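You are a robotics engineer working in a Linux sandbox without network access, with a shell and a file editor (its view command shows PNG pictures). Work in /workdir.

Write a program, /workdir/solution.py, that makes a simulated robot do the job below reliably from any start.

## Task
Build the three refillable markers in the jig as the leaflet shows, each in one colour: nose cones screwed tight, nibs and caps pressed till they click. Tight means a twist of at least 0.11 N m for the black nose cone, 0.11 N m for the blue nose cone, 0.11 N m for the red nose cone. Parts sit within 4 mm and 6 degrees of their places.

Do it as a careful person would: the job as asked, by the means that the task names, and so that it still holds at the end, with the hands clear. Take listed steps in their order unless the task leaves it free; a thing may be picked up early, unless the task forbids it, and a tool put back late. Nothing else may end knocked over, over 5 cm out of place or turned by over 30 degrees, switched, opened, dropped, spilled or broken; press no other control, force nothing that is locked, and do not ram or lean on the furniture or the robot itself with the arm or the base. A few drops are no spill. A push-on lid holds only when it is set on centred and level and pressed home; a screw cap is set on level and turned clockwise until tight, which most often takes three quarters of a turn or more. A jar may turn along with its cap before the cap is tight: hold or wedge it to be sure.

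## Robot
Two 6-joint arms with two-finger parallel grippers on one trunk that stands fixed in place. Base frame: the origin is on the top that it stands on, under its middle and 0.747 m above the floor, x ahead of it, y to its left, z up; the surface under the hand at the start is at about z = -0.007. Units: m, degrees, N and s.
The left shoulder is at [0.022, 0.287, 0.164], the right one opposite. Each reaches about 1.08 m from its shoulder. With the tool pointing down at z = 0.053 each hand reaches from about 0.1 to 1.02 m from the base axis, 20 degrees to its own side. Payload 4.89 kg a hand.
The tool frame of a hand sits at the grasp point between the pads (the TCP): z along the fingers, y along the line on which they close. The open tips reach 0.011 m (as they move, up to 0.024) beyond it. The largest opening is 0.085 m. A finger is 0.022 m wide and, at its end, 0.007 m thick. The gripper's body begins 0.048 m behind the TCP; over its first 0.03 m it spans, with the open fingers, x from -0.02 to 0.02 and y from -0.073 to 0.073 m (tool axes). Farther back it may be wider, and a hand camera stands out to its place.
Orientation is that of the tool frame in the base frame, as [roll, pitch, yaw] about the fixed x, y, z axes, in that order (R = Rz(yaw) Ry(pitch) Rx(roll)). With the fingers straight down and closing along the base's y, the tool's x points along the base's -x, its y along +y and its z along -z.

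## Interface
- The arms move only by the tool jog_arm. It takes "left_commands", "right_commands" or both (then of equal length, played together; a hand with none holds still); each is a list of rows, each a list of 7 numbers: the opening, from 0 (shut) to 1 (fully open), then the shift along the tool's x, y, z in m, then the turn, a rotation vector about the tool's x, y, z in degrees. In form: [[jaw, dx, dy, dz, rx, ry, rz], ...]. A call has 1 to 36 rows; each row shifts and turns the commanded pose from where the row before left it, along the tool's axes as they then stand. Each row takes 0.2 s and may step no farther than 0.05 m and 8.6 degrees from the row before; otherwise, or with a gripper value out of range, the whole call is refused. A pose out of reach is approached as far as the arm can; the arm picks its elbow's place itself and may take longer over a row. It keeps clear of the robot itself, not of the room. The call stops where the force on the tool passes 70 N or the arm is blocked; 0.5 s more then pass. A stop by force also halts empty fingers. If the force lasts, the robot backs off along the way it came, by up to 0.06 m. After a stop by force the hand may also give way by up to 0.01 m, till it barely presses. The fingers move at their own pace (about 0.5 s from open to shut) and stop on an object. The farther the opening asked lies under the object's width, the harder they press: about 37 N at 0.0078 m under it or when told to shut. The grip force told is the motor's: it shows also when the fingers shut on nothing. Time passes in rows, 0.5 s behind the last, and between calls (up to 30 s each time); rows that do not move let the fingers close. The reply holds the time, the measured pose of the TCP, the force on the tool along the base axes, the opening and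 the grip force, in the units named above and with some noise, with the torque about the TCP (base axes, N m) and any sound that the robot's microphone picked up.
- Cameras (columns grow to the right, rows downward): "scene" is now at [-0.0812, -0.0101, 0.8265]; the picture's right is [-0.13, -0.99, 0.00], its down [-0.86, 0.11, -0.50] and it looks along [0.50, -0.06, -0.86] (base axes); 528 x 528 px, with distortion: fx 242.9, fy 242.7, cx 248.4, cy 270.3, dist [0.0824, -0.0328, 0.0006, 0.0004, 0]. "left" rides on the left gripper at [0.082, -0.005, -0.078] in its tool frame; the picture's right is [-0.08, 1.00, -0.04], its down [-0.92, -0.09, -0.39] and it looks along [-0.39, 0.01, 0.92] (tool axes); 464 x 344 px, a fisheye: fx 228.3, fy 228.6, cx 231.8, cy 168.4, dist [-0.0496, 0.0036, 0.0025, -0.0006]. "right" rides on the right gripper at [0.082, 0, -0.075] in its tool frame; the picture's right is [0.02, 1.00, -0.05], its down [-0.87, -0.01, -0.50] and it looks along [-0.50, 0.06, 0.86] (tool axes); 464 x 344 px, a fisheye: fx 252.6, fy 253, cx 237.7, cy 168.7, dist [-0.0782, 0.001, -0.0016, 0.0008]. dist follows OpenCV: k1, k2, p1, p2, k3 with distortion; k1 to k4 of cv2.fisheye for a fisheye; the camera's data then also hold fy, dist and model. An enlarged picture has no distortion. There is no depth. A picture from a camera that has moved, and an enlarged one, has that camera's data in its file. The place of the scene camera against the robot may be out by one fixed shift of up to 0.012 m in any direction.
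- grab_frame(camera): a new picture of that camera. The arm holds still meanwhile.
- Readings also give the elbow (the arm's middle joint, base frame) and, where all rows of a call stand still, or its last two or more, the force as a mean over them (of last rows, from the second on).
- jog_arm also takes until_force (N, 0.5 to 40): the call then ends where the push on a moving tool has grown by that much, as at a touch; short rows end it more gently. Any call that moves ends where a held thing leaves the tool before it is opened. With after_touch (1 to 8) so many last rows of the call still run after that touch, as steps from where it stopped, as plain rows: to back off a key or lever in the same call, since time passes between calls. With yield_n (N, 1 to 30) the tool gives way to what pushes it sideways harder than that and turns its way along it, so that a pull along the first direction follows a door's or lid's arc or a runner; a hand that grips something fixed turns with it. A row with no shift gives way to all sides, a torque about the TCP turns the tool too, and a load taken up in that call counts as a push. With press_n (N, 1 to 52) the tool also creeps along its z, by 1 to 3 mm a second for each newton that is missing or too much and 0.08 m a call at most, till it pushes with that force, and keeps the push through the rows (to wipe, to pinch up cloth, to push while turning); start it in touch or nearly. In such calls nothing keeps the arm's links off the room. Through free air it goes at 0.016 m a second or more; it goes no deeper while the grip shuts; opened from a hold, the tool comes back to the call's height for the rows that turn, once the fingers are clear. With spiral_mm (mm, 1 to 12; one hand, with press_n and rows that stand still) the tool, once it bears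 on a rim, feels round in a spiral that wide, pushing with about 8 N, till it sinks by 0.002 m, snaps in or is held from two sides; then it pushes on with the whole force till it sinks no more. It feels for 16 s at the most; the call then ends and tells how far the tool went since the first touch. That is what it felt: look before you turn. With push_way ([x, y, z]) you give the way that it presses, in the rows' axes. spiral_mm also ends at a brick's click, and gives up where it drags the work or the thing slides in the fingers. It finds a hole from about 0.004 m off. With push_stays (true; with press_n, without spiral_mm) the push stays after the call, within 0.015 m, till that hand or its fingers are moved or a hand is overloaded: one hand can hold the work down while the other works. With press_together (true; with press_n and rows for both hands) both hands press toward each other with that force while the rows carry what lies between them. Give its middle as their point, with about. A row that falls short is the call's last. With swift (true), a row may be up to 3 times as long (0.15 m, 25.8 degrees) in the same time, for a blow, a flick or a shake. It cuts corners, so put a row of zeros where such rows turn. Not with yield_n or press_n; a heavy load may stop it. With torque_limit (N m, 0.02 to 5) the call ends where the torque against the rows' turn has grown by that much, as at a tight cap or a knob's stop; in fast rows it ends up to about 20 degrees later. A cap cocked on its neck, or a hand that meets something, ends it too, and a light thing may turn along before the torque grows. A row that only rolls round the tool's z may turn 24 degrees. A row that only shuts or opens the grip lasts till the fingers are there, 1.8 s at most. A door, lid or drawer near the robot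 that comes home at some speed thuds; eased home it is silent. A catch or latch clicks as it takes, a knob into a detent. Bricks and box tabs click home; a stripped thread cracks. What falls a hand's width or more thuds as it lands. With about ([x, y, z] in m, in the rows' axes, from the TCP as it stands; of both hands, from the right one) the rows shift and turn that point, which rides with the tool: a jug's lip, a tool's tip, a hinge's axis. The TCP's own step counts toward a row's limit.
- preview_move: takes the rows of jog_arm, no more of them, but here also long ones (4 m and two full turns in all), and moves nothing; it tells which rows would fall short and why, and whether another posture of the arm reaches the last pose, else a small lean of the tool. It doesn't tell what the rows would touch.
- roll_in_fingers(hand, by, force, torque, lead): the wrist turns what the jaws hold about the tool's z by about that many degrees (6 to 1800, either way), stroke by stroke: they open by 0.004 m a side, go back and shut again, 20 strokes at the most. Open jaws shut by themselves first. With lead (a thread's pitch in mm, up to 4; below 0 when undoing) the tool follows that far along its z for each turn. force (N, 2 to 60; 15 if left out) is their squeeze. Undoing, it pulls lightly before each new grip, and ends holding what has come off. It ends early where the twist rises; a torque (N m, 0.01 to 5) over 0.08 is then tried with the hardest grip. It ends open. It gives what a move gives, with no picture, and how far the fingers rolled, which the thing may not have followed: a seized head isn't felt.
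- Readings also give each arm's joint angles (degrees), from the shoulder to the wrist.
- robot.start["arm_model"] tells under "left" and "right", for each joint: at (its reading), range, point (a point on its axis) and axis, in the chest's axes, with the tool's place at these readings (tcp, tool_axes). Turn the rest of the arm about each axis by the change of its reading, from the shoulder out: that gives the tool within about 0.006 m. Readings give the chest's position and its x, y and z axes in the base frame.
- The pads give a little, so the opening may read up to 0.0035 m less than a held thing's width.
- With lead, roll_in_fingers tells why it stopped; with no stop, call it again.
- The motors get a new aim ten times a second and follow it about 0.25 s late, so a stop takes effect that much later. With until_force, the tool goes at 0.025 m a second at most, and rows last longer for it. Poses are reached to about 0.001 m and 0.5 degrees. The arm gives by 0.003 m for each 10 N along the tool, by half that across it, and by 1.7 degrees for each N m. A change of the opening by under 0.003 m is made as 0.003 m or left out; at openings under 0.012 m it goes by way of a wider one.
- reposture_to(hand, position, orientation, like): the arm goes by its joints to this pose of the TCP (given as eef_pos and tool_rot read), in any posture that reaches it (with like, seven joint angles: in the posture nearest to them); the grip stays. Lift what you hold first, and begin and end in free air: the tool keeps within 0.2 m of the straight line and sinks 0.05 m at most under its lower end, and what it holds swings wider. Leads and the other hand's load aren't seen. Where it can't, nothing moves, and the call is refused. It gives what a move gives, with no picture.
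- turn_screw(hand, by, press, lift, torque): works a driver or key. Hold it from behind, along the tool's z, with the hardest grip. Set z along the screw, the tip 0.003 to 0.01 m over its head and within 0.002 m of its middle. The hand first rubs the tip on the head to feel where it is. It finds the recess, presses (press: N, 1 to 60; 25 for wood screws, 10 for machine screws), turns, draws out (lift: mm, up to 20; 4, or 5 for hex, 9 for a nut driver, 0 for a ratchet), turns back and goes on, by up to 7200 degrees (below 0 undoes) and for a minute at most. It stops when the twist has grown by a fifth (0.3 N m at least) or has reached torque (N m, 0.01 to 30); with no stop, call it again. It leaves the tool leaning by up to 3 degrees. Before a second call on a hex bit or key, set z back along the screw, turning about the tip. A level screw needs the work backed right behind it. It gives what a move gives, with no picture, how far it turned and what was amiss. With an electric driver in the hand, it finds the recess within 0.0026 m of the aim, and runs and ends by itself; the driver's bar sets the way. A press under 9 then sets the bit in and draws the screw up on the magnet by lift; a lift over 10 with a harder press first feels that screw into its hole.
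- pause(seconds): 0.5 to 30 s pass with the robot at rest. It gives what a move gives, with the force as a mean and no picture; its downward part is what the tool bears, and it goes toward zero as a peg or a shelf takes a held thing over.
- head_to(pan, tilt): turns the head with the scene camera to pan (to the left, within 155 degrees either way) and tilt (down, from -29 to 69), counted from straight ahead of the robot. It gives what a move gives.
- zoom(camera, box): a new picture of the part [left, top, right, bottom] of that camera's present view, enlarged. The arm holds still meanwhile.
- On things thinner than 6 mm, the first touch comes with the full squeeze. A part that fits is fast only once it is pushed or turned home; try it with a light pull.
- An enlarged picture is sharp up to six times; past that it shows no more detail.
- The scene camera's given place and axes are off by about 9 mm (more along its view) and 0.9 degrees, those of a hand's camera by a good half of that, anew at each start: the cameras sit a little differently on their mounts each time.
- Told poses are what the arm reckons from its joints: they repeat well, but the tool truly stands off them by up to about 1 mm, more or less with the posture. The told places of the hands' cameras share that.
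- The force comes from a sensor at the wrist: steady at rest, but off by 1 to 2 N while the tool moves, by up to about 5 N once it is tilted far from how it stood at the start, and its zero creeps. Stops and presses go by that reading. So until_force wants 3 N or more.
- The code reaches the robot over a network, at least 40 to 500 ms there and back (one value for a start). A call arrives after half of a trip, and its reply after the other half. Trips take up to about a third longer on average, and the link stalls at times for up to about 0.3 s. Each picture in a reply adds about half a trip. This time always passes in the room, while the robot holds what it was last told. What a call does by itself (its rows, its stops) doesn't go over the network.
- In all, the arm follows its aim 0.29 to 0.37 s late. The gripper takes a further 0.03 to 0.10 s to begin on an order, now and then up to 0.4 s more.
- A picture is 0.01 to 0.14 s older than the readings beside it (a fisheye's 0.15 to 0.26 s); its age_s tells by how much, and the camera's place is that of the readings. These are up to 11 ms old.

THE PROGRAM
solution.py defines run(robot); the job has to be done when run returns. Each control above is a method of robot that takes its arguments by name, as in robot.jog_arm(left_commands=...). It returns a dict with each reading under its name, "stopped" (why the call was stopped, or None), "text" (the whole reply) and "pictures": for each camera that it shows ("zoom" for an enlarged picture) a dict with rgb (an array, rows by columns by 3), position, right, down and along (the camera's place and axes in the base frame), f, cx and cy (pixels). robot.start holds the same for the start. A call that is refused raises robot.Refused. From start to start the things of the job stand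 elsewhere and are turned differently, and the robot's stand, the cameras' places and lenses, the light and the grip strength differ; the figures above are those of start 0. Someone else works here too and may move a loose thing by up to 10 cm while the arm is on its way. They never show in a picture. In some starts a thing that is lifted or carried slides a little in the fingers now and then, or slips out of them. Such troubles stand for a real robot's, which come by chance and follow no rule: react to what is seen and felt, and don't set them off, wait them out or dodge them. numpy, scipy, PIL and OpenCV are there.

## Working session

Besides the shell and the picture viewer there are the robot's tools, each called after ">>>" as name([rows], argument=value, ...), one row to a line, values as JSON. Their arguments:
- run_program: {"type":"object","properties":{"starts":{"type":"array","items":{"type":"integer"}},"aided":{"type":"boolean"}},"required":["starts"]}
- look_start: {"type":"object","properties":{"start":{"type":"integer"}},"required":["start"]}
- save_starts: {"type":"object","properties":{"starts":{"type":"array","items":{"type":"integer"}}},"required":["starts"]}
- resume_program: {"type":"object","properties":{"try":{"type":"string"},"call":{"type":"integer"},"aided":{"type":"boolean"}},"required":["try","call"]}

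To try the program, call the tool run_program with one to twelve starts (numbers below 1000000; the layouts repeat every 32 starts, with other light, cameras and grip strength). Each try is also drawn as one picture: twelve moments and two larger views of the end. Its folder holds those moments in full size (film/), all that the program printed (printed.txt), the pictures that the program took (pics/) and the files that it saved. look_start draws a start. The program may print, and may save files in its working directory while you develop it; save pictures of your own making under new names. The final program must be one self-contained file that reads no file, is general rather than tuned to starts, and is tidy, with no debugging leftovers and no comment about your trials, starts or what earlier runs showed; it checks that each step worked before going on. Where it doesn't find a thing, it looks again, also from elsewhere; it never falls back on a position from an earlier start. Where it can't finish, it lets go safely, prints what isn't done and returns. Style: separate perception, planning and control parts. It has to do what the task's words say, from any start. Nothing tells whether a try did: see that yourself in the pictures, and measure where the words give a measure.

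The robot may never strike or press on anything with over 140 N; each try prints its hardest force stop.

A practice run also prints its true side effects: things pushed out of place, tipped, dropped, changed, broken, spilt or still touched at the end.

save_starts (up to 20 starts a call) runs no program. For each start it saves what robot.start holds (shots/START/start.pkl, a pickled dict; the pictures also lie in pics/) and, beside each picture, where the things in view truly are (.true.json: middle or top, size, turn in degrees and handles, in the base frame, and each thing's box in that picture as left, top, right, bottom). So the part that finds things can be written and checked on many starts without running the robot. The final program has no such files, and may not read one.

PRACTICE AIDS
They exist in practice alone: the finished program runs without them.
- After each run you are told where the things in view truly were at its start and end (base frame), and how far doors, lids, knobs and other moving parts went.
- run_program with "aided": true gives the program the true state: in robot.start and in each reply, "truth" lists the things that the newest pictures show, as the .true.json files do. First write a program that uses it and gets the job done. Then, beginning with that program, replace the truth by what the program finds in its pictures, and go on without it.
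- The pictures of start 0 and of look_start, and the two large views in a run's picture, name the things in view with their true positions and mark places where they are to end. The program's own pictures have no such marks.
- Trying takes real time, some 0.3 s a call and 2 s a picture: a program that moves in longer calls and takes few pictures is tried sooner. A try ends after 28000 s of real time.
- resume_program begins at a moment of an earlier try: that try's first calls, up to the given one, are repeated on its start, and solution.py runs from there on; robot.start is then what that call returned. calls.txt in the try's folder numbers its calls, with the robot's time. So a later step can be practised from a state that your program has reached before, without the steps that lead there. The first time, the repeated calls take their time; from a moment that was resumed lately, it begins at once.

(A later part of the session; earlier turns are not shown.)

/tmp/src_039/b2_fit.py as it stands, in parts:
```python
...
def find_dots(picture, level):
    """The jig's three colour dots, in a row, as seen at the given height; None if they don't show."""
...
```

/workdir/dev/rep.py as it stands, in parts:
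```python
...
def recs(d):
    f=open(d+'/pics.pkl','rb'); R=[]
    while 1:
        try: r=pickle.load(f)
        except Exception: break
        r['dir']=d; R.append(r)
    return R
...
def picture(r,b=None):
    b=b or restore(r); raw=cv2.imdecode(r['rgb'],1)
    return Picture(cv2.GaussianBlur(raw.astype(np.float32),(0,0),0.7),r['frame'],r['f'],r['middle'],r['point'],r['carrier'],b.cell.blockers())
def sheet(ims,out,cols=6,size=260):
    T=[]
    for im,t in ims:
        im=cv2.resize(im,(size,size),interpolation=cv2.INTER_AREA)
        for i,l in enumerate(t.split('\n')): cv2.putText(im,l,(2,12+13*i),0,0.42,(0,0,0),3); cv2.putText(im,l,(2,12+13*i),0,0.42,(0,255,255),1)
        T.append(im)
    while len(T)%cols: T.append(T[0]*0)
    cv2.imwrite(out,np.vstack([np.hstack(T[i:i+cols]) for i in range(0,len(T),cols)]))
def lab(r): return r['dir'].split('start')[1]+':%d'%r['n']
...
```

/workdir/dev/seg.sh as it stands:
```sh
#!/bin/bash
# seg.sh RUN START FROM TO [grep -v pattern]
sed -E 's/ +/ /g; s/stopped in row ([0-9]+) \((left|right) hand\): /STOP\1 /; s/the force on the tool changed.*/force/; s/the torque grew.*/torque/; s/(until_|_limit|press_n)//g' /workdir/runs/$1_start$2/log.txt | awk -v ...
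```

>>> run_program(starts=[127,159,106,111,117,96,98,101,119,120,121,122], aided=true)

```text
start 127: the program ran to its end; ended at 49 s after 26 calls; force stops 0; side effects: none; picture: runs/043_start127/film.png
truly, at the start (base frame, m): black barrel middle [0.152, 0.169, 0.027], turned 99.0 degrees; black ink cartridge middle [0.301, 0.192, 0.064], turned -149.0 degrees; blue barrel middle [0.133, 0.293, 0.027], turned 99.0 degrees; blue ink cartridge middle [0.281, 0.317, 0.064], turned -103.0 degrees; red barrel middle [0.143, 0.231, 0.027], turned 99.0 degrees; red ink cartridge middle [0.291, 0.255, 0.064], turned 38.0 degrees; black nose cone middle [0.269, -0.363, 0.022], turned 119.0 degrees; black broad cap middle [0.343, -0.354, 0.021], turned 159.0 degrees; blue nose cone middle [0.377, -0.085, 0.022], turned 161.0 degrees; blue felt nib middle [0.195, -0.258, 0.012], turned -5.0 degrees; blue broad cap middle [0.356, -0.202, 0.021], turned -172.0 degrees; red nose cone middle [0.467, -0.305, 0.022], turned 96.0 degrees; red felt nib middle [0.18, -0.191, 0.012], turned -49.0 degrees; red broad cap middle [0.384, 0.152, 0.021], turned 149.0 degrees; refillable marker leaflet middle [0.508, 0.241, 0.131], turned -81.0 degrees; duster middle [0.355, -0.532, 0.018], its own corners [[0.279, -0.59, 0.002], [0.262, -0.491, 0.002], [0.444, -0.461, 0.002], [0.386, -0.647, 0.002]], 30% lying open
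truly, at the end (base frame, m): black barrel middle [0.152, 0.169, 0.027], turned 99.0 degrees; black ink cartridge middle [0.301, 0.192, 0.064], turned -149.0 degrees; blue barrel middle [0.133, 0.293, 0.027], turned 99.0 degrees; blue ink cartridge middle [0.281, 0.317, 0.064], turned -103.0 degrees; red barrel middle [0.143, 0.231, 0.027], turned 99.0 degrees; red ink cartridge middle [0.291, 0.255, 0.064], turned 38.0 degrees; black nose cone middle [0.269, -0.363, 0.022], turned 119.0 degrees; black felt nib middle [0.188, -0.376, 0.012], turned -24.0 degrees; black broad cap middle [0.343, -0.354, 0.021], turned 159.0 degrees; blue nose cone middle [0.377, -0.085, 0.022], turned 161.0 degrees; blue felt nib middle [0.195, -0.258, 0.012], turned -5.0 degrees; blue broad cap middle [0.356, -0.202, 0.021], turned -172.0 degrees; red nose cone middle [0.467, -0.305, 0.022], turned 96.0 degrees; red felt nib middle [0.18, -0.191, 0.012], turned -49.0 degrees; red broad cap middle [0.384, 0.152, 0.021], turned 149.0 degrees
48 Giving up: the left hand's camera does not see the jig
48 Not done: black barrel, blue barrel, red barrel, black cartridge, blue cartridge, red cartridge, black cone, b

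start 159: the program ran to its end; ended at 1749 s after 794 calls; force stops 0; side effects: none; picture: runs/043_start159/film.png
truly, at the start (base frame, m): black barrel middle [0.152, 0.169, 0.027], turned 99.0 degrees; black ink cartridge middle [0.301, 0.192, 0.064], turned -149.0 degrees; blue barrel middle [0.133, 0.293, 0.027], turned 99.0 degrees; blue ink cartridge middle [0.281, 0.317, 0.064], turned -103.0 degrees; red barrel middle [0.143, 0.231, 0.027], turned 99.0 degrees; red ink cartridge middle [0.291, 0.255, 0.064], turned 38.0 degrees; black nose cone middle [0.269, -0.363, 0.022], turned 119.0 degrees; black felt nib middle [0.188, -0.376, 0.012], turned -24.0 degrees; black broad cap middle [0.343, -0.354, 0.021], turned 159.0 degrees; blue nose cone middle [0.377, -0.085, 0.022], turned 161.0 degrees; blue felt nib middle [0.195, -0.258, 0.012], turned -5.0 degrees; blue broad cap middle [0.356, -0.202, 0.021], turned -172.0 degrees; red nose cone middle [0.467, -0.305, 0.022], turned 96.0 degrees; red felt nib middle [0.18, -0.191, 0.012], turned -49.0 degrees; red broad cap middle [0.384, 0.152, 0.021], turned 149.0 degrees; refillable marker leaflet middle [0.508, 0.241, 0.131], turned -81.0 degrees
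truly, at the end (base frame, m): black barrel middle [0.277, 0.081, 0.064], turned -99.0 degrees; black ink cartridge middle [0.277, 0.081, 0.073], turned 178.0 degrees; blue barrel middle [0.289, 0.004, 0.064], turned 138.0 degrees; blue ink cartridge middle [0.289, 0.004, 0.073], turned -175.0 degrees; red barrel middle [0.301, -0.072, 0.064], turned 164.0 degrees; red ink cartridge middle [0.301, -0.073, 0.073], turned -21.0 degrees; black nose cone middle [0.277, 0.081, 0.122], turned -93.0 degrees; black felt nib middle [0.277, 0.081, 0.145], turned 74.0 degrees; black broad cap middle [0.277, 0.081, 0.149], turned 24.0 degrees; blue nose cone middle [0.289, 0.004, 0.122], turned -105.0 degrees; blue felt nib middle [0.289, 0.004, 0.145], turned 6.0 degrees; blue broad cap middle [0.289, 0.004, 0.149], turned -172.0 degrees; red nose cone middle [0.301, -0.072, 0.122], turned -112.0 degrees; red felt nib middle [0.301, -0.072, 0.145], turned -15.0 degrees; red broad cap middle [0.301, -0.072, 0.149], turned 16.0 degrees
1749 All three markers are built.

start 106: the program ran to its end; ended at 3018 s after 1361 calls; force stops 0; side effects: rm cap red on the floor; picture: runs/043_start106/film.png
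truly, at the start (base frame, m): black barrel middle [0.272, 0.104, 0.024], turned 84.0 degrees; black ink cartridge middle [0.436, 0.217, 0.061], turned 49.0 degrees; blue barrel middle [0.284, 0.232, 0.024], turned -96.0 degrees; blue ink cartridge middle [0.424, 0.089, 0.061], turned 137.0 degrees; red barrel middle [0.278, 0.168, 0.024], turned -96.0 degrees; red ink cartridge middle [0.43, 0.153, 0.061], turned -133.0 degrees; black nose cone middle [0.262, -0.166, 0.019], turned 115.0 degrees; black felt nib middle [0.177, -0.45, 0.009], turned 3.0 degrees; black broad cap middle [0.269, -0.284, 0.018], turned 1.0 degrees; blue nose cone middle [0.462, -0.104, 0.019], turned 162.0 degrees; blue felt nib middle [0.464, -0.416, 0.009], turned -7.0 degrees; blue broad cap middle [0.323, -0.444, 0.018], turned -178.0 degrees; red nose cone middle [0.41, -0.365, 0.019], turned 28.0 degrees; red felt nib middle [0.432, -0.164, 0.009], turned 5.0 degrees; red broad cap middle [0.167, -0.314, 0.018], turned 87.0 degrees; refillable marker leaflet middle [0.635, 0.081, 0.128], turned -96.0 degrees
truly, at the end (base frame, m): black barrel middle [0.371, -0.014, 0.061], turned -117.0 degrees; black ink cartridge middle [0.372, -0.014, 0.07], turned 2.0 degrees; blue barrel middle [0.364, -0.092, 0.061], turned 113.0 degrees; blue ink cartridge middle [0.364, -0.093, 0.07], turned 103.0 degrees; red barrel middle [0.356, -0.171, 0.061], turned 132.0 degrees; red ink cartridge middle [0.356, -0.172, 0.07], turned -170.0 degrees; black nose cone middle [0.371, -0.014, 0.12], turned -106.0 degrees; black felt nib middle [0.371, -0.014, 0.143], turned 55.0 degrees; black broad cap middle [0.371, -0.014, 0.148], turned 83.0 degrees; blue nose cone middle [0.364, -0.092,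 0.12], turned 150.0 degrees; blue felt nib middle [0.364, -0.092, 0.143], turned -59.0 degrees; blue broad cap middle [0.364, -0.092, 0.148], turned -53.0 degrees; red nose cone middle [0.356, -0.171, 0.12], turned 159.0 degrees; red felt nib middle [0.356, -0.171, 0.143], turned -24.0 degrees; red broad cap middle [-0.199, -0.331, -0.725], turned -47.0 degrees
1325 black nib: the black nib is no longer where it was
1334 black nib: the fingers cannot get at it
1564 red cap: stopped in row 5 (right hand): the held thing left the tool; the commanded pose is now the measured o
1898 red cap: the red cap is nowhere to be seen
2072 red cap: the red cap is nowhere to be seen
2233 red cap: the red cap is nowhere to be seen
2362 red cap: the red cap is nowhere to be seen
2503 red cap: the red cap is nowhere to be seen
2706 red cap: the red cap is nowhere to be seen
2860 red cap: the red cap is nowhere to be seen
3013 red cap: the red cap is nowhere to be seen
3018 Not done: red cap

start 111: the program ran to its end; ended at 1604 s after 769 calls; force stops 0; side effects: none; picture: runs/043_start111/film.png
truly, at the start (base frame, m): black barrel middle [0.177, 0.268, 0.019], turned -81.0 degrees; black ink cartridge middle [0.326, 0.227, 0.055], turned 1.0 degrees; blue barrel middle [0.189, 0.144, 0.019], turned 99.0 degrees; blue ink cartridge middle [0.336, 0.166, 0.055], turned -17.0 degrees; red barrel middle [0.179, 0.205, 0.019], turned -81.0 degrees; red ink cartridge middle [0.317, 0.289, 0.055], turned -47.0 degrees; black nose cone middle [0.438, -0.212, 0.013], turned -83.0 degrees; black felt nib middle [0.457, 0.036, -0.005], turned -9.0 degrees; black broad cap middle [0.411, -0.143, 0.013], turned -124.0 degrees; blue nose cone middle [0.27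, -0.29, 0.013], turned 50.0 degrees; blue felt nib middle [0.44, -0.346, 0.004], turned -23.0 degrees; blue broad cap middle [0.44, -0.091, 0.013], turned -93.0 degrees; red nose cone middle [0.254, -0.16, 0.013], turned 176.0 degrees; red felt nib middle [0.244, -0.239, 0.004], turned 159.0 degrees; red broad cap middle [0.389, -0.266, 0.013], turned 162.0 degrees; refillable marker leaflet middle [0.543, 0.215, 0.123], turned -81.0 degrees
truly, at the end (base frame, m): black barrel middle [0.31, 0.055, 0.055], turned -143.0 degrees; black ink cartridge middle [0.311, 0.055, 0.063], turned -43.0 degrees; blue barrel middle [0.321, -0.021, 0.055], turned 130.0 degrees; blue ink cartridge middle [0.321, -0.021, 0.063], turned -74.0 degrees; red barrel middle [0.333, -0.097, 0.055], turned 124.0 degrees; red ink cartridge middle [0.333, -0.096, 0.063], turned -116.0 degrees; black nose cone middle [0.31, 0.055, 0.113], turned -31.0 degrees; black felt nib middle [0.31, 0.055, 0.135], turned -72.0 degrees; black broad cap middle [0.31, 0.055, 0.139], turned 51.0 degrees; blue nose cone middle [0.321, -0.021, 0.113], turned -94.0 degrees; blue felt nib middle [0.321, -0.021, 0.135], turned -146.0 degrees; blue broad cap middle [0.321, -0.021, 0.139], turned 19.0 degrees; red nose cone middle [0.333, -0.097, 0.113], turned -134.0 degrees; red felt nib middle [0.333, -0.097, 0.135], turned 62.0 degrees; red broad cap middle [0.333, -0.097, 0.139], turned -16.0 degrees
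1231 black nib: the fingers cannot get at it
1242 black nib: the fingers cannot get at it
1604 All three markers are built.

start 117: the program ran to its end; ended at 1676 s after 771 calls; force stops 0; side effects: none; picture: runs/043_start117/film.png
truly, at the start (base frame, m): black barrel middle [0.292, 0.204, 0.021], turned 84.0 degrees; black ink cartridge middle [0.436, 0.187, 0.057], turned 85.0 degrees; blue barrel middle [0.294, 0.267, 0.021], turned 83.0 degrees; blue ink cartridge middle [0.451, 0.312, 0.057], turned -121.0 degrees; red barrel middle [0.312, 0.329, 0.021], turned 84.0 degrees; red ink cartridge middle [0.444, 0.249, 0.057], turned 8.0 degrees; black nose cone middle [0.274, -0.297, 0.015], turned -73.0 degrees; black felt nib middle [0.157, -0.287, 0.006], turned 76.0 degrees; black broad cap middle [0.441, -0.251, 0.015], turned 129.0 degrees; blue nose cone middle [0.432, -0.014, 0.015], turned 130.0 degrees; blue felt nib middle [0.179, -0.252, 0.006], turned 96.0 degrees; blue broad cap middle [0.273, -0.071, 0.015], turned 48.0 degrees; red nose cone middle [0.287, 0.038, 0.015], turned -128.0 degrees; red felt nib middle [0.409, -0.208, 0.006], turned 157.0 degrees; red broad cap middle [0.44, -0.142, 0.015], turned 32.0 degrees; refillable marker leaflet middle [0.643, 0.185, 0.125], turned -95.0 degrees
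truly, at the end (base frame, m): black barrel middle [0.382, 0.086, 0.057], turned 37.0 degrees; black ink cartridge middle [0.382, 0.085, 0.066], turned 45.0 degrees; blue barrel middle [0.372, 0.008, 0.057], turned 151.0 degrees; blue ink cartridge middle [0.373, 0.008, 0.066], turned 175.0 degrees; red barrel middle [0.363, -0.069, 0.057], turned -21.0 degrees; red ink cartridge middle [0.363, -0.069, 0.066], turned -41.0 degrees; black nose cone middle [0.382, 0.086, 0.116], turned 141.0 degrees; black broad cap middle [0.382, 0.086, 0.143], turned 33.0 degrees; blue nose cone middle [0.372, 0.008, 0.116], turned 24.0 degrees; blue broad cap middle [0.372, 0.008, 0.143], turned -7.0 degrees; red nose cone middle [0.363, -0.069, 0.116], turned -79.0 degrees; red felt nib middle [0.363, -0.069, 0.138], turned -58.0 degrees; red broad cap middle [0.363, -0.069, 0.143], turned -7.0 degrees
592 red cone: the red cone is no longer where it was
1676 All three markers are built.

start 96: the program ran to its end; ended at 1948 s after 836 calls; force stops 0; side effects: none; picture: runs/043_start96/film.png
truly, at the start (base frame, m): black barrel middle [0.204, 0.18, 0.021], turned 101.0 degrees; black ink cartridge middle [0.361, 0.148, 0.057], turned -127.0 degrees; blue barrel middle [0.192, 0.24, 0.021], turned 101.0 degrees; blue ink cartridge middle [0.349, 0.209, 0.057], turned 94.0 degrees; red barrel middle [0.216, 0.119, 0.021], turned 101.0 degrees; red ink cartridge middle [0.337, 0.269, 0.057], turned -143.0 degrees; black nose cone middle [0.238, -0.262, 0.016], turned -108.0 degrees; black felt nib middle [0.431, 0.001, 0.006], turned 74.0 degrees; black broad cap middle [0.467, -0.322, 0.015], turned 8.0 degrees; blue nose cone middle [0.317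, -0.244, 0.016], turned 50.0 degrees; blue felt nib middle [0.368, -0.418, -0.002], turned 21.0 degrees; blue broad cap middle [0.33, -0.308, 0.015], turned -4.0 degrees; red nose cone middle [0.414, -0.236, 0.016], turned -148.0 degrees; red felt nib middle [0.568, -0.339, -0.002], turned -17.0 degrees; red broad cap middle [0.508, -0.166, 0.015], turned 46.0 degrees; refillable marker leaflet middle [0.552, 0.256, 0.126], turned -80.0 degrees
truly, at the end (base frame, m): black barrel middle [0.342, 0.037, 0.057], turned -123.0 degrees; black ink cartridge middle [0.342, 0.038, 0.065], turned -164.0 degrees; blue barrel middle [0.357, -0.038, 0.057], turned 140.0 degrees; blue ink cartridge middle [0.357, -0.038, 0.065], turned 44.0 degrees; red barrel middle [0.372, -0.112, 0.057], turned 33.0 degrees; red ink cartridge middle [0.372, -0.113, 0.065], turned 146.0 degrees; black nose cone middle [0.342, 0.037, 0.114], turned -102.0 degrees; black felt nib middle [0.342, 0.037, 0.136], turned -30.0 degrees; black broad cap middle [0.342, 0.037, 0.141], turned -173.0 degrees; blue nose cone middle [0.357, -0.038, 0.114], turned 41.0 degrees; blue felt nib middle [0.357, -0.038, 0.136], turned 17.0 degrees; blue broad cap middle [0.357, -0.038, 0.141], turned 176.0 degrees; red nose cone middle [0.372, -0.112, 0.114], turned -148.0 degrees; red felt nib middle [0.372, -0.112, 0.136], turned -180.0 degrees; red broad cap middle [0.372, -0.112, 0.141], turned -66.0 degrees
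1948 All three markers are built.

start 98: the program ran to its end; ended at 1995 s after 838 calls; force stops 0; side effects: none; picture: runs/043_start98/film.png
truly, at the start (base frame, m): black barrel middle [0.273, 0.23, 0.025], turned 93.0 degrees; black ink cartridge middle [0.42, 0.302, 0.062], turned 171.0 degrees; blue barrel middle [0.269, 0.293, 0.025], turned 93.0 degrees; blue ink cartridge middle [0.424, 0.239, 0.062], turned -75.0 degrees; red barrel middle [0.265, 0.357, 0.025], turned 93.0 degrees; red ink cartridge middle [0.416, 0.366, 0.062], turned 58.0 degrees; black nose cone middle [0.236, -0.164, 0.02], turned 100.0 degrees; black felt nib middle [0.373, -0.285, 0.01], turned 54.0 degrees; black broad cap middle [0.502, 0.097, 0.019], turned 33.0 degrees; blue nose cone middle [0.552, -0.062, 0.01], turned -39.0 degrees; blue felt nib middle [0.459, -0.028, 0.01], turned -23.0 degrees; blue broad cap middle [0.414, -0.095, 0.019], turned 19.0 degrees; red nose cone middle [0.47, 0.031, 0.02], turned -148.0 degrees; red felt nib middle [0.327, 0.011, 0.01], turned -47.0 degrees; red broad cap middle [0.232, -0.299, 0.019], turned 109.0 degrees; refillable marker leaflet middle [0.635, 0.252, 0.129], turned -86.0 degrees
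truly, at the end (base frame, m): black barrel middle [0.388, 0.13, 0.062], turned -91.0 degrees; black ink cartridge middle [0.388, 0.129, 0.07], turned 128.0 degrees; blue barrel middle [0.393, 0.052, 0.062], turned 144.0 degrees; blue ink cartridge middle [0.393, 0.051, 0.07], turned -126.0 degrees; red barrel middle [0.397, -0.026, 0.062], turned -17.0 degrees; red ink cartridge middle [0.397, -0.027, 0.07], turned -11.0 degrees; black nose cone middle [0.388, 0.13, 0.12], turned 18.0 degrees; black felt nib middle [0.388, 0.13, 0.143], turned -6.0 degrees; black broad cap middle [0.388, 0.13, 0.147], turned -145.0 degrees; blue nose cone middle [0.393, 0.052, 0.12], turned 121.0 degrees; blue felt nib middle [0.393, 0.052, 0.143], turned -36.0 degrees; blue broad cap middle [0.393, 0.052, 0.147], turned 43.0 degrees; red nose cone middle [0.397, -0.026, 0.12], turned 126.0 degrees; red felt nib middle [0.397, -0.026, 0.143], turned 2.0 degrees; red broad cap middle [0.397, -0.026, 0.147], turned -79.0 degrees
1995 All three markers are built.

start 101: the program ran to its end; ended at 1467 s after 665 calls; force stops 0; side effects: none; picture: runs/043_start101/film.png
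truly, at the start (base frame, m): black barrel middle [0.252, 0.224, 0.019], turned 90.0 degrees; black ink cartridge middle [0.401, 0.223, 0.055], turned 76.0 degrees; blue barrel middle [0.252, 0.286, 0.019], turned -90.0 degrees; blue ink cartridge middle [0.401, 0.285, 0.055], turned 113.0 degrees; red barrel middle [0.251, 0.161, 0.019], turned -90.0 degrees; red ink cartridge middle [0.4, 0.16, 0.055], turned -121.0 degrees; black nose cone middle [0.22, -0.376, 0.013], turned 155.0 degrees; black felt nib middle [0.22, 0.105, 0.004], turned -111.0 degrees; black broad cap middle [0.438, -0.09, 0.013], turned 153.0 degrees; blue nose cone middle [0.281, -0.07, 0.013], turned -34.0 degrees; blue felt nib middle [0.437, -0.324, 0.004], turned -176.0 degrees; blue broad cap middle [0.269, -0.314, 0.013], turned -178.0 degrees; red nose cone middle [0.19, -0.215, 0.013], turned -175.0 degrees; red felt nib middle [0.408, -0.151, 0.004], turned 82.0 degrees; red broad cap middle [0.586, -0.253, 0.004], turned -3.0 degrees; refillable marker leaflet middle [0.608, 0.187, 0.123], turned -88.0 degrees
truly, at the end (base frame, m): black barrel middle [0.358, 0.056, 0.055], turned 61.0 degrees; black ink cartridge middle [0.359, 0.055, 0.064], turned 41.0 degrees; blue barrel middle [0.358, -0.022, 0.055], turned 130.0 degrees; blue ink cartridge middle [0.359, -0.022, 0.064], turned 61.0 degrees; red barrel middle [0.358, -0.098, 0.055], turned 109.0 degrees; red ink cartridge middle [0.358, -0.098, 0.064], turned -160.0 degrees; black nose cone middle [0.358, 0.056, 0.113], turned -127.0 degrees; black felt nib middle [0.358, 0.056, 0.135], turned 72.0 degrees; black broad cap middle [0.358, 0.056, 0.139], turned 29.0 degrees; blue nose cone middle [0.358, -0.022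, 0.113], turned 113.0 degrees; blue felt nib middle [0.358, -0.022, 0.135], turned -9.0 degrees; blue broad cap middle [0.358, -0.022, 0.139], turned 179.0 degrees; red nose cone middle [0.358, -0.098, 0.113], turned 166.0 degrees; red felt nib middle [0.358, -0.098, 0.135], turned 5.0 degrees; red broad cap middle [0.358, -0.098, 0.139], turned 39.0 degrees
1467 All three markers are built.

start 119: the program ran to its end; ended at 1437 s after 693 calls; force stops 0; side effects: none; picture: runs/043_start119/film.png
truly, at the start (base frame, m): black barrel middle [0.258, 0.31, 0.022], turned -88.0 degrees; black ink cartridge middle [0.406, 0.316, 0.058], turned 57.0 degrees; blue barrel middle [0.26, 0.248, 0.022], turned -88.0 degrees; blue ink cartridge middle [0.411, 0.192, 0.058], turned 35.0 degrees; red barrel middle [0.263, 0.186, 0.022], turned 92.0 degrees; red ink cartridge middle [0.408, 0.254, 0.058], turned -14.0 degrees; black nose cone middle [0.438, -0.374, 0.008], turned -104.0 degrees; black felt nib middle [0.321, -0.116, 0.007], turned -111.0 degrees; black broad cap middle [0.542, -0.138, 0.008], turned 21.0 degrees; blue nose cone middle [0.297, 0.046, 0.017], turned -39.0 degrees; blue felt nib middle [0.46, -0.263, 0.007], turned 24.0 degrees; blue broad cap middle [0.322, -0.298, 0.016], turned -18.0 degrees; red nose cone middle [0.291, -0.241, 0.017], turned 143.0 degrees; red felt nib middle [0.419, -0.145, 0.007], turned 73.0 degrees; red broad cap middle [0.497, -0.096, 0.016], turned 84.0 degrees; refillable marker leaflet middle [0.616, 0.222, 0.127], turned -88.0 degrees
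truly, at the end (base frame, m): black barrel middle [0.374, 0.085, 0.058], turned -114.0 degrees; black ink cartridge middle [0.374, 0.085, 0.067], turned 0.0 degrees; blue barrel middle [0.377, 0.009, 0.058], turned 136.0 degrees; blue ink cartridge middle [0.378, 0.009, 0.067], turned -6.0 degrees; red barrel middle [0.38, -0.067, 0.058], turned 161.0 degrees; red ink cartridge middle [0.381, -0.067, 0.067], turned -65.0 degrees; black nose cone middle [0.374, 0.085, 0.116], turned 1.0 degrees; black broad cap middle [0.374, 0.085, 0.142], turned -43.0 degrees; blue nose cone middle [0.377, 0.009, 0.116], turned 136.0 degrees; blue felt nib middle [0.377, 0.009, 0.138], turned -7.0 degrees; blue broad cap middle [0.377, 0.009, 0.142], turned -34.0 degrees; red nose cone middle [0.38, -0.067, 0.116], turned -74.0 degrees; red felt nib middle [0.38, -0.067, 0.138], turned 4.0 degrees; red broad cap middle [0.38, -0.067, 0.142], turned -21.0 degrees
1437 All three markers are built.

start 120: the program ran to its end; ended at 1878 s after 708 calls; force stops 0; side effects: none; picture: runs/043_start120/film.png
truly, at the start (base frame, m): black barrel middle [0.226, 0.221, 0.019], turned 93.0 degrees; black ink cartridge middle [0.386, 0.102, 0.056], turned -56.0 degrees; blue barrel middle [0.233, 0.093, 0.019], turned 93.0 degrees; blue ink cartridge middle [0.382, 0.166, 0.056], turned -6.0 degrees; red barrel middle [0.229, 0.157, 0.019], turned 93.0 degrees; red ink cartridge middle [0.378, 0.23, 0.056], turned 6.0 degrees; black nose cone middle [0.389, -0.345, 0.013], turned 159.0 degrees; black felt nib middle [0.412, -0.179, 0.004], turned -119.0 degrees; black broad cap middle [0.219, -0.379, 0.013], turned -107.0 degrees; blue nose cone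 middle [0.308, -0.311, 0.013], turned -62.0 degrees; blue felt nib middle [0.46, -0.219, 0.004], turned -8.0 degrees; blue broad cap middle [0.378, -0.422, 0.013], turned -145.0 degrees; red nose cone middle [0.474, -0.276, 0.013], turned 75.0 degrees; red felt nib middle [0.301, -0.358, 0.004], turned -165.0 degrees; red broad cap middle [0.242, -0.318, 0.013], turned -170.0 degrees; refillable marker leaflet middle [0.591, 0.132, 0.123], turned -86.0 degrees
truly, at the end (base frame, m): black barrel middle [0.349, -0.009, 0.056], turned -103.0 degrees; black ink cartridge middle [0.348, -0.009, 0.065], turned -125.0 degrees; blue barrel middle [0.353, -0.087, 0.056], turned 132.0 degrees; blue ink cartridge middle [0.354, -0.087, 0.065], turned -42.0 degrees; red barrel middle [0.358, -0.166, 0.056], turned 152.0 degrees; red ink cartridge middle [0.358, -0.166, 0.065], turned -58.0 degrees; black nose cone middle [0.349, -0.009, 0.115], turned -137.0 degrees; black felt nib middle [0.349, -0.009, 0.138], turned -19.0 degrees; black broad cap middle [0.349, -0.009, 0.143], turned 62.0 degrees; blue nose cone middle [0.353, -0.087, 0.115], turned -81.0 degrees; blue felt nib middle [0.353, -0.087, 0.138], turned -5.0 degrees; blue broad cap middle [0.353, -0.087, 0.143], turned -33.0 degrees; red nose cone middle [0.358, -0.166, 0.115], turned 151.0 degrees; red felt nib middle [0.358, -0.166, 0.138], turned 73.0 degrees; red broad cap middle [0.358, -0.166, 0.143], turned -69.0 degrees
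552 black cartridge: stopped in row 5 (left hand): the held thing left the tool; the commanded pose is now the mea
1878 All three markers are built.

start 121: the program ran to its end; ended at 1753 s after 773 calls; force stops 0; side effects: none; picture: runs/043_start121/film.png
truly, at the start (base frame, m): black barrel middle [0.16, 0.231, 0.026], turned 101.0 degrees; black ink cartridge middle [0.32, 0.199, 0.063], turned -129.0 degrees; blue barrel middle [0.172, 0.17, 0.026], turned -79.0 degrees; blue ink cartridge middle [0.332, 0.137, 0.063], turned -31.0 degrees; red barrel middle [0.185, 0.108, 0.026], turned 101.0 degrees; red ink cartridge middle [0.308, 0.261, 0.063], turned -82.0 degrees; black nose cone middle [0.481, -0.253, 0.021], turned 163.0 degrees; black felt nib middle [0.237, -0.016, 0.011], turned -166.0 degrees; black broad cap middle [0.307, -0.393, 0.02], turned -6.0 degrees; blue nose cone middle [0.447, -0.462, 0.012], turned 126.0 degrees; blue felt nib middle [0.527, -0.404, 0.006], turned -75.0 degrees; blue broad cap middle [0.346, -0.202, 0.02], turned 78.0 degrees; red nose cone middle [0.495, -0.348, 0.021], turned 52.0 degrees; red felt nib middle [0.3, -0.319, 0.011], turned 160.0 degrees; red broad cap middle [0.429, -0.271, 0.02], turned 147.0 degrees; refillable marker leaflet middle [0.526, 0.196, 0.13], turned -79.0 degrees
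truly, at the end (base frame, m): black barrel middle [0.312, 0.025, 0.063], turned -94.0 degrees; black ink cartridge middle [0.312, 0.025, 0.071], turned -179.0 degrees; blue barrel middle [0.328, -0.051, 0.063], turned 125.0 degrees; blue ink cartridge middle [0.328, -0.052, 0.071], turned -67.0 degrees; red barrel middle [0.342, -0.127, 0.063], turned 34.0 degrees; red ink cartridge middle [0.342, -0.128, 0.071], turned -151.0 degrees; black nose cone middle [0.312, 0.025, 0.121], turned -72.0 degrees; black felt nib middle [0.312, 0.025, 0.144], turned 47.0 degrees; black broad cap middle [0.312, 0.025, 0.148], turned 94.0 degrees; blue nose cone middle [0.328, -0.051, 0.121], turned 52.0 degrees; blue felt nib middle [0.328, -0.051, 0.144], turned -24.0 degrees; blue broad cap middle [0.328, -0.051, 0.148], turned 6.0 degrees; red nose cone middle [0.342, -0.127, 0.121], turned -147.0 degrees; red felt nib middle [0.342, -0.127, 0.143], turned -4.0 degrees; red broad cap middle [0.342, -0.127, 0.148], turned -5.0 degrees
1753 All three markers are built.

start 122: the program ran to its end; ended at 2000 s after 793 calls; force stops 0; side effects: none; picture: runs/043_start122/film.png
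truly, at the start (base frame, m): black barrel middle [0.259, 0.338, 0.019], turned 95.0 degrees; black ink cartridge middle [0.417, 0.288, 0.056], turned -17.0 degrees; blue barrel middle [0.265, 0.274, 0.019], turned 95.0 degrees; blue ink cartridge middle [0.423, 0.224, 0.056], turned -97.0 degrees; red barrel middle [0.271, 0.21, 0.019], turned 95.0 degrees; red ink cartridge middle [0.411, 0.352, 0.056], turned 11.0 degrees; black nose cone middle [0.22, 0.168, 0.014], turned 1.0 degrees; black felt nib middle [0.582, -0.193, -0.005], turned 16.0 degrees; black broad cap middle [0.323, -0.005, 0.013], turned -112.0 degrees; blue nose cone middle [0.323, 0.057, 0.014], turned -114.0 degrees; blue felt nib middle [0.415, -0.181, 0.004], turned 5.0 degrees; blue broad cap middle [0.477, 0.129, 0.013], turned -125.0 degrees; red nose cone middle [0.317, -0.315, 0.014], turned -168.0 degrees; red felt nib middle [0.468, -0.075, 0.004], turned 21.0 degrees; red broad cap middle [0.315, -0.191, 0.013], turned 121.0 degrees; marker jig middle [0.391, 0.033, 0.02], turned -85.0 degrees
truly, at the end (base frame, m): black barrel middle [0.391, 0.113, 0.056], turned -85.0 degrees; black ink cartridge middle [0.391, 0.112, 0.065], turned -61.0 degrees; blue barrel middle [0.398, 0.034, 0.056], turned 170.0 degrees; blue ink cartridge middle [0.399, 0.034, 0.065], turned -134.0 degrees; red barrel middle [0.405, -0.045, 0.056], turned 167.0 degrees; red ink cartridge middle [0.405, -0.045, 0.065], turned -54.0 degrees; black nose cone middle [0.391, 0.113, 0.116], turned 67.0 degrees; black felt nib middle [0.391, 0.113, 0.139], turned 45.0 degrees; black broad cap middle [0.391, 0.113, 0.143], turned 3.0 degrees; blue nose cone middle [0.398, 0.034, 0.116], turned -153.0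 degrees; blue felt nib middle [0.398, 0.034, 0.139], turned 154.0 degrees; blue broad cap middle [0.398, 0.034, 0.143], turned -148.0 degrees; red nose cone middle [0.405, -0.045, 0.116], turned 11.0 degrees; red felt nib middle [0.405, -0.045, 0.139], turned 173.0 degrees; red broad cap middle [0.405, -0.045, 0.143], turned 20.0 degrees
1529 blue nib: it is the wrong way round in the fingers
2000 All three markers are built.
```

```bash
cd /workdir; W=170 dev/seg.sh 043 127 0 30; echo; grep -n "left the tool" runs/043_start106/log.txt | cut -c1-60; cat src/b1_pictures.py
```

```text
 #0 > survey
 #1 jog l 2 [.5449 .1323 .4001] 16.9 F [-.1 1.0 .4] M -.01 w .0851 .0
 #2 jog r 5 [.5922 -.3347 .4002] -5.3 F [.1 .2 -.3] M -.04 w .0851 .1
 #3 jog l 24 [.2398 .7806 .3996] -33.1 F [.4 -.7 -.7] M .02 w .0851 .0
 #4 jog r 12 [.3601 -.47 .4997] -15.6 F [.2 .2 .8] M -.01 w .0851 .1
 #7 pic 1 find_jig scene d0.90 el61
 #8 pic 2 find_jig scene d0.85 el67
 #9 pic 3 find_jig scene d0.90 el54
 #9 > calibrate_hand right .02
 #10 jog r 19 [.2493 .0146 .2849] 30.5 F [-.1 -.1 .6] M .0 w .0851 .1
 #11 pic 4 calibrate_hand right d0.33 el75
 #12 jog r 14 [.2535 .0047 .1206] 116.3 F [.4 .0 .3] M .02 w .0851 .0
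 #13 pic 5 calibrate_hand right d0.17 el50
 #14 jog r 10 [.2869 -.0215 .1493] 62.1 F [-.5 -.8 1.4] M -.07 w .0851 .1
 #15 pic 6 calibrate_hand right d0.20 el85
 #16 jog r 17 [.2519 -.0258 .1239] -16.9 F [.0 .7 -.7] M -.02 w .0851 .0
 #17 pic 7 calibrate_hand right d0.17 el40
 #18 jog r 11 [.2666 .0314 .1497] -32.8 F [.1 -.9 .2] M .0 w .0851 .0
 #19 pic 8 calibrate_hand right d0.20 el85
 #19 find_leaflet [ .509 .2384 -.0014]
 #19 > look_over [ .3217 -.1197 .0073] [right]
 #20 jog r 12 [.3276 -.1557 .3675] -66.5 F [.1 .0 .0] M -.02 w .0851 .0
 #21 pic 9 look_over right d0.47 el69
 #22 pic 10 look_over right d0.47 el69
 #22 < look_over [pic9 pic10]
 #22 > look_over [ .3569 -.3502 .0073] [right]
 #23 jog r 10 [.362 -.3866 .3676] -109.7 F [.2 .1 -.2] M .01 w .0851 .0
 #24 pic 11 look_over right d0.47 el68
 #25 pic 12 look_over right d0.47 el69
 #25 < look_over [pic11 pic12]
 #25 > calibrate_hand left .001
 #26 jog r 18 [.3599 -.4708 .5] -15.6 F [.1 .2 -.5] M -.01 w .0851 .2
 #26 ! calibrate_hand Trouble("the left hands camera does not see the jig")
 #26 ! survey Trouble("the left hands camera does not see the jig")
 #26 PRINT Giving up: the left hands camera does not see the jig
 #26 PRINT Not done: black barrel blue barrel red barrel black cartridge blue cartridge red cartridge black cone blue cone red cone black nib blue nib red nib black cap b
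 #26 END real 295 cpu 132

1191:1564.5 #724        jog r 29  [0.2155, -0.2249, 0.1958] 
1192:1564.5 #724   ! insert Trouble('stopped in row 5 (right
1194:1564.5 #724  ! add Trouble('stopped in row 5 (right han
1195:1564.5 #724  PRINT red cap: stopped in row 5 (right han


# ======================================================================================
# Perception
# ======================================================================================

def frame_of(data):
    axes = np.column_stack([data["right"], data["down"], data["along"]])
    return pose(data["position"], Rotation.from_matrix(axes).as_matrix())


@dataclass(eq=False)
class Picture:
    """An enlarged picture of what is near `focus`. `carrier` is the pose of the hand that carries the camera."""
    rgb: np.ndarray
    frame: np.ndarray
    f: float
    middle: np.ndarray
    focus: np.ndarray
    carrier: np.ndarray
    blockers: list

    @property
    def place(self):
        return self.frame[:3, 3]

    def corrected(self, fix):
        """The picture with its camera moved by `fix`, a pose in the carrier's frame."""
        return replace(self, frame=self.carrier @ fix @ np.linalg.inv(self.carrier) @ self.frame)

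    def project(self, points):
        p = (np.asarray(points) - self.place) @ self.frame[:3, :3]
        return self.middle + self.f * p[..., :2] / np.maximum(p[..., 2:], 1e-3)

    def ray(self, pixels):
        p = (np.asarray(pixels, float) - self.middle) / self.f
        return unit(np.concatenate([p, np.ones_like(p[..., :1])], -1) @ self.frame[:3, :3].T)

    def on_level(self, pixels, height):
        ray = self.ray(pixels)
        return self.place + ray * (height - self.place[2]) / np.minimum(ray[..., 2:], -1e-3)

    def pixel_size(self, point):
        return (point - self.place) @ self.frame[:3, 2] / self.f

    def sample(self, pixels):
        p = np.asarray(pixels, np.float32)
        p = p.reshape(-1, p.shape[-2], 2)
        colours = cv2.remap(self.rgb, p[..., 0], p[..., 1], cv2.INTER_LINEAR, borderMode=cv2.BORDER_REPLICATE)
        return colours.reshape(np.shape(pixels)[:-1] + (3,))

    def passes(self, solid, point, radius):
        """Whether the solid may hide anything within a radius of a point."""
        return replace(solid, skin=solid.skin + radius).blocks(self.place, point[None])[0]

    def narrowed(self, point, radius):
        return replace(self, blockers=[solid for solid in self.blockers if self.passes(solid, point, radius)])

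    def shows(self, points, solids=()):
        """Whether each point is in the picture, and hidden neither by the robot nor by the solids."""
        points = np.asarray(points)
        flat = points.reshape(-1, 3)
        pixels = self.project(flat)
        seen = ((pixels > 2) & (pixels < np.array(self.rgb.shape[1::-1]) - 3)).all(1)
        for solid in itertools.chain(self.blockers, solids):
            seen[seen] = ~solid.blocks(self.place, flat[seen])
        return seen.reshape(points.shape[:-1])
```

```bash
cd /workdir && cat > /tmp/t63.py <<'EOF'
exec(open('/workdir/dev/rep.py').read())
R=[r for r in recs('/workdir/runs/043_start127') if r.get('tag')=='calibrate_hand']
ims=[]
for r in R:
    p=picture(r); d=find_dots(p,r['point'][2])
    ims.append((cv2.imdecode(r['rgb'],1)[:,:,::-1].copy(),lab(r)+' '+r['cam']+' '+str(bool(d))))
sheet(ims,'/tmp/v.png',5,300)
EOF
OMP_NUM_THREADS=1 timeout 300 python3 /tmp/t63.py; grep -n "^def \|^class " src/b2_fit.py src/b3_search.py
```

```text
src/b2_fit.py:3:def tint(rgb, colour):
src/b2_fit.py:15:def disc(diameter):
src/b2_fit.py:20:def colour_masks(picture):
src/b2_fit.py:32:def blobs(mask, least):
src/b2_fit.py:43:def hulls(part, picture):
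src/b2_fit.py:55:def outline(part, picture):
src/b2_fit.py:73:def find_edges(part, picture, reach, solids):
src/b2_fit.py:98:def freedom(shift, degrees, axes=np.eye(3)):
src/b2_fit.py:104:class Fit:
src/b2_fit.py:111:def fit_outlines(parts, pictures, free, reach=0.003, solids=()):
src/b2_fit.py:151:def find_dots(picture, level):
src/b2_fit.py:170:def sighting(picture, dots, fix):
src/b2_fit.py:174:def calibrate(sightings, jig, doubt, camera_place):
src/b3_search.py:3:def find_leaflet(picture, board):
src/b3_search.py:29:def find_cloths(pictures, board):
src/b3_search.py:46:def attitudes(kind, colour, scale, place):
src/b3_search.py:55:def resting_freedom(part, shift=0.003):
src/b3_search.py:62:def flipped(part):
src/b3_search.py:66:def slide_onto(part, clues, pixels, middle):
src/b3_search.py:78:def search(picture, kinds, colour, board, solids, within=None):
src/b3_search.py:106:def overlap(a, b):
src/b3_search.py:111:def best_set(found, least=0.45):
src/b3_search.py:123:def racked(kind, colour, board):
src/b3_search.py:132:def filled(part, picture, solids):
src/b3_search.py:141:def assess(part, pictures, free, solids, reach=0.002):
src/b3_search.py:149:def locate(part, pictures, board, solids):
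src/b3_search.py:167:def facing(part, picture):
src/b3_search.py:172:def wrong_way_round(cap, picture):
src/b3_search.py:182:def fit_held(part, picture, tool, solids):
```

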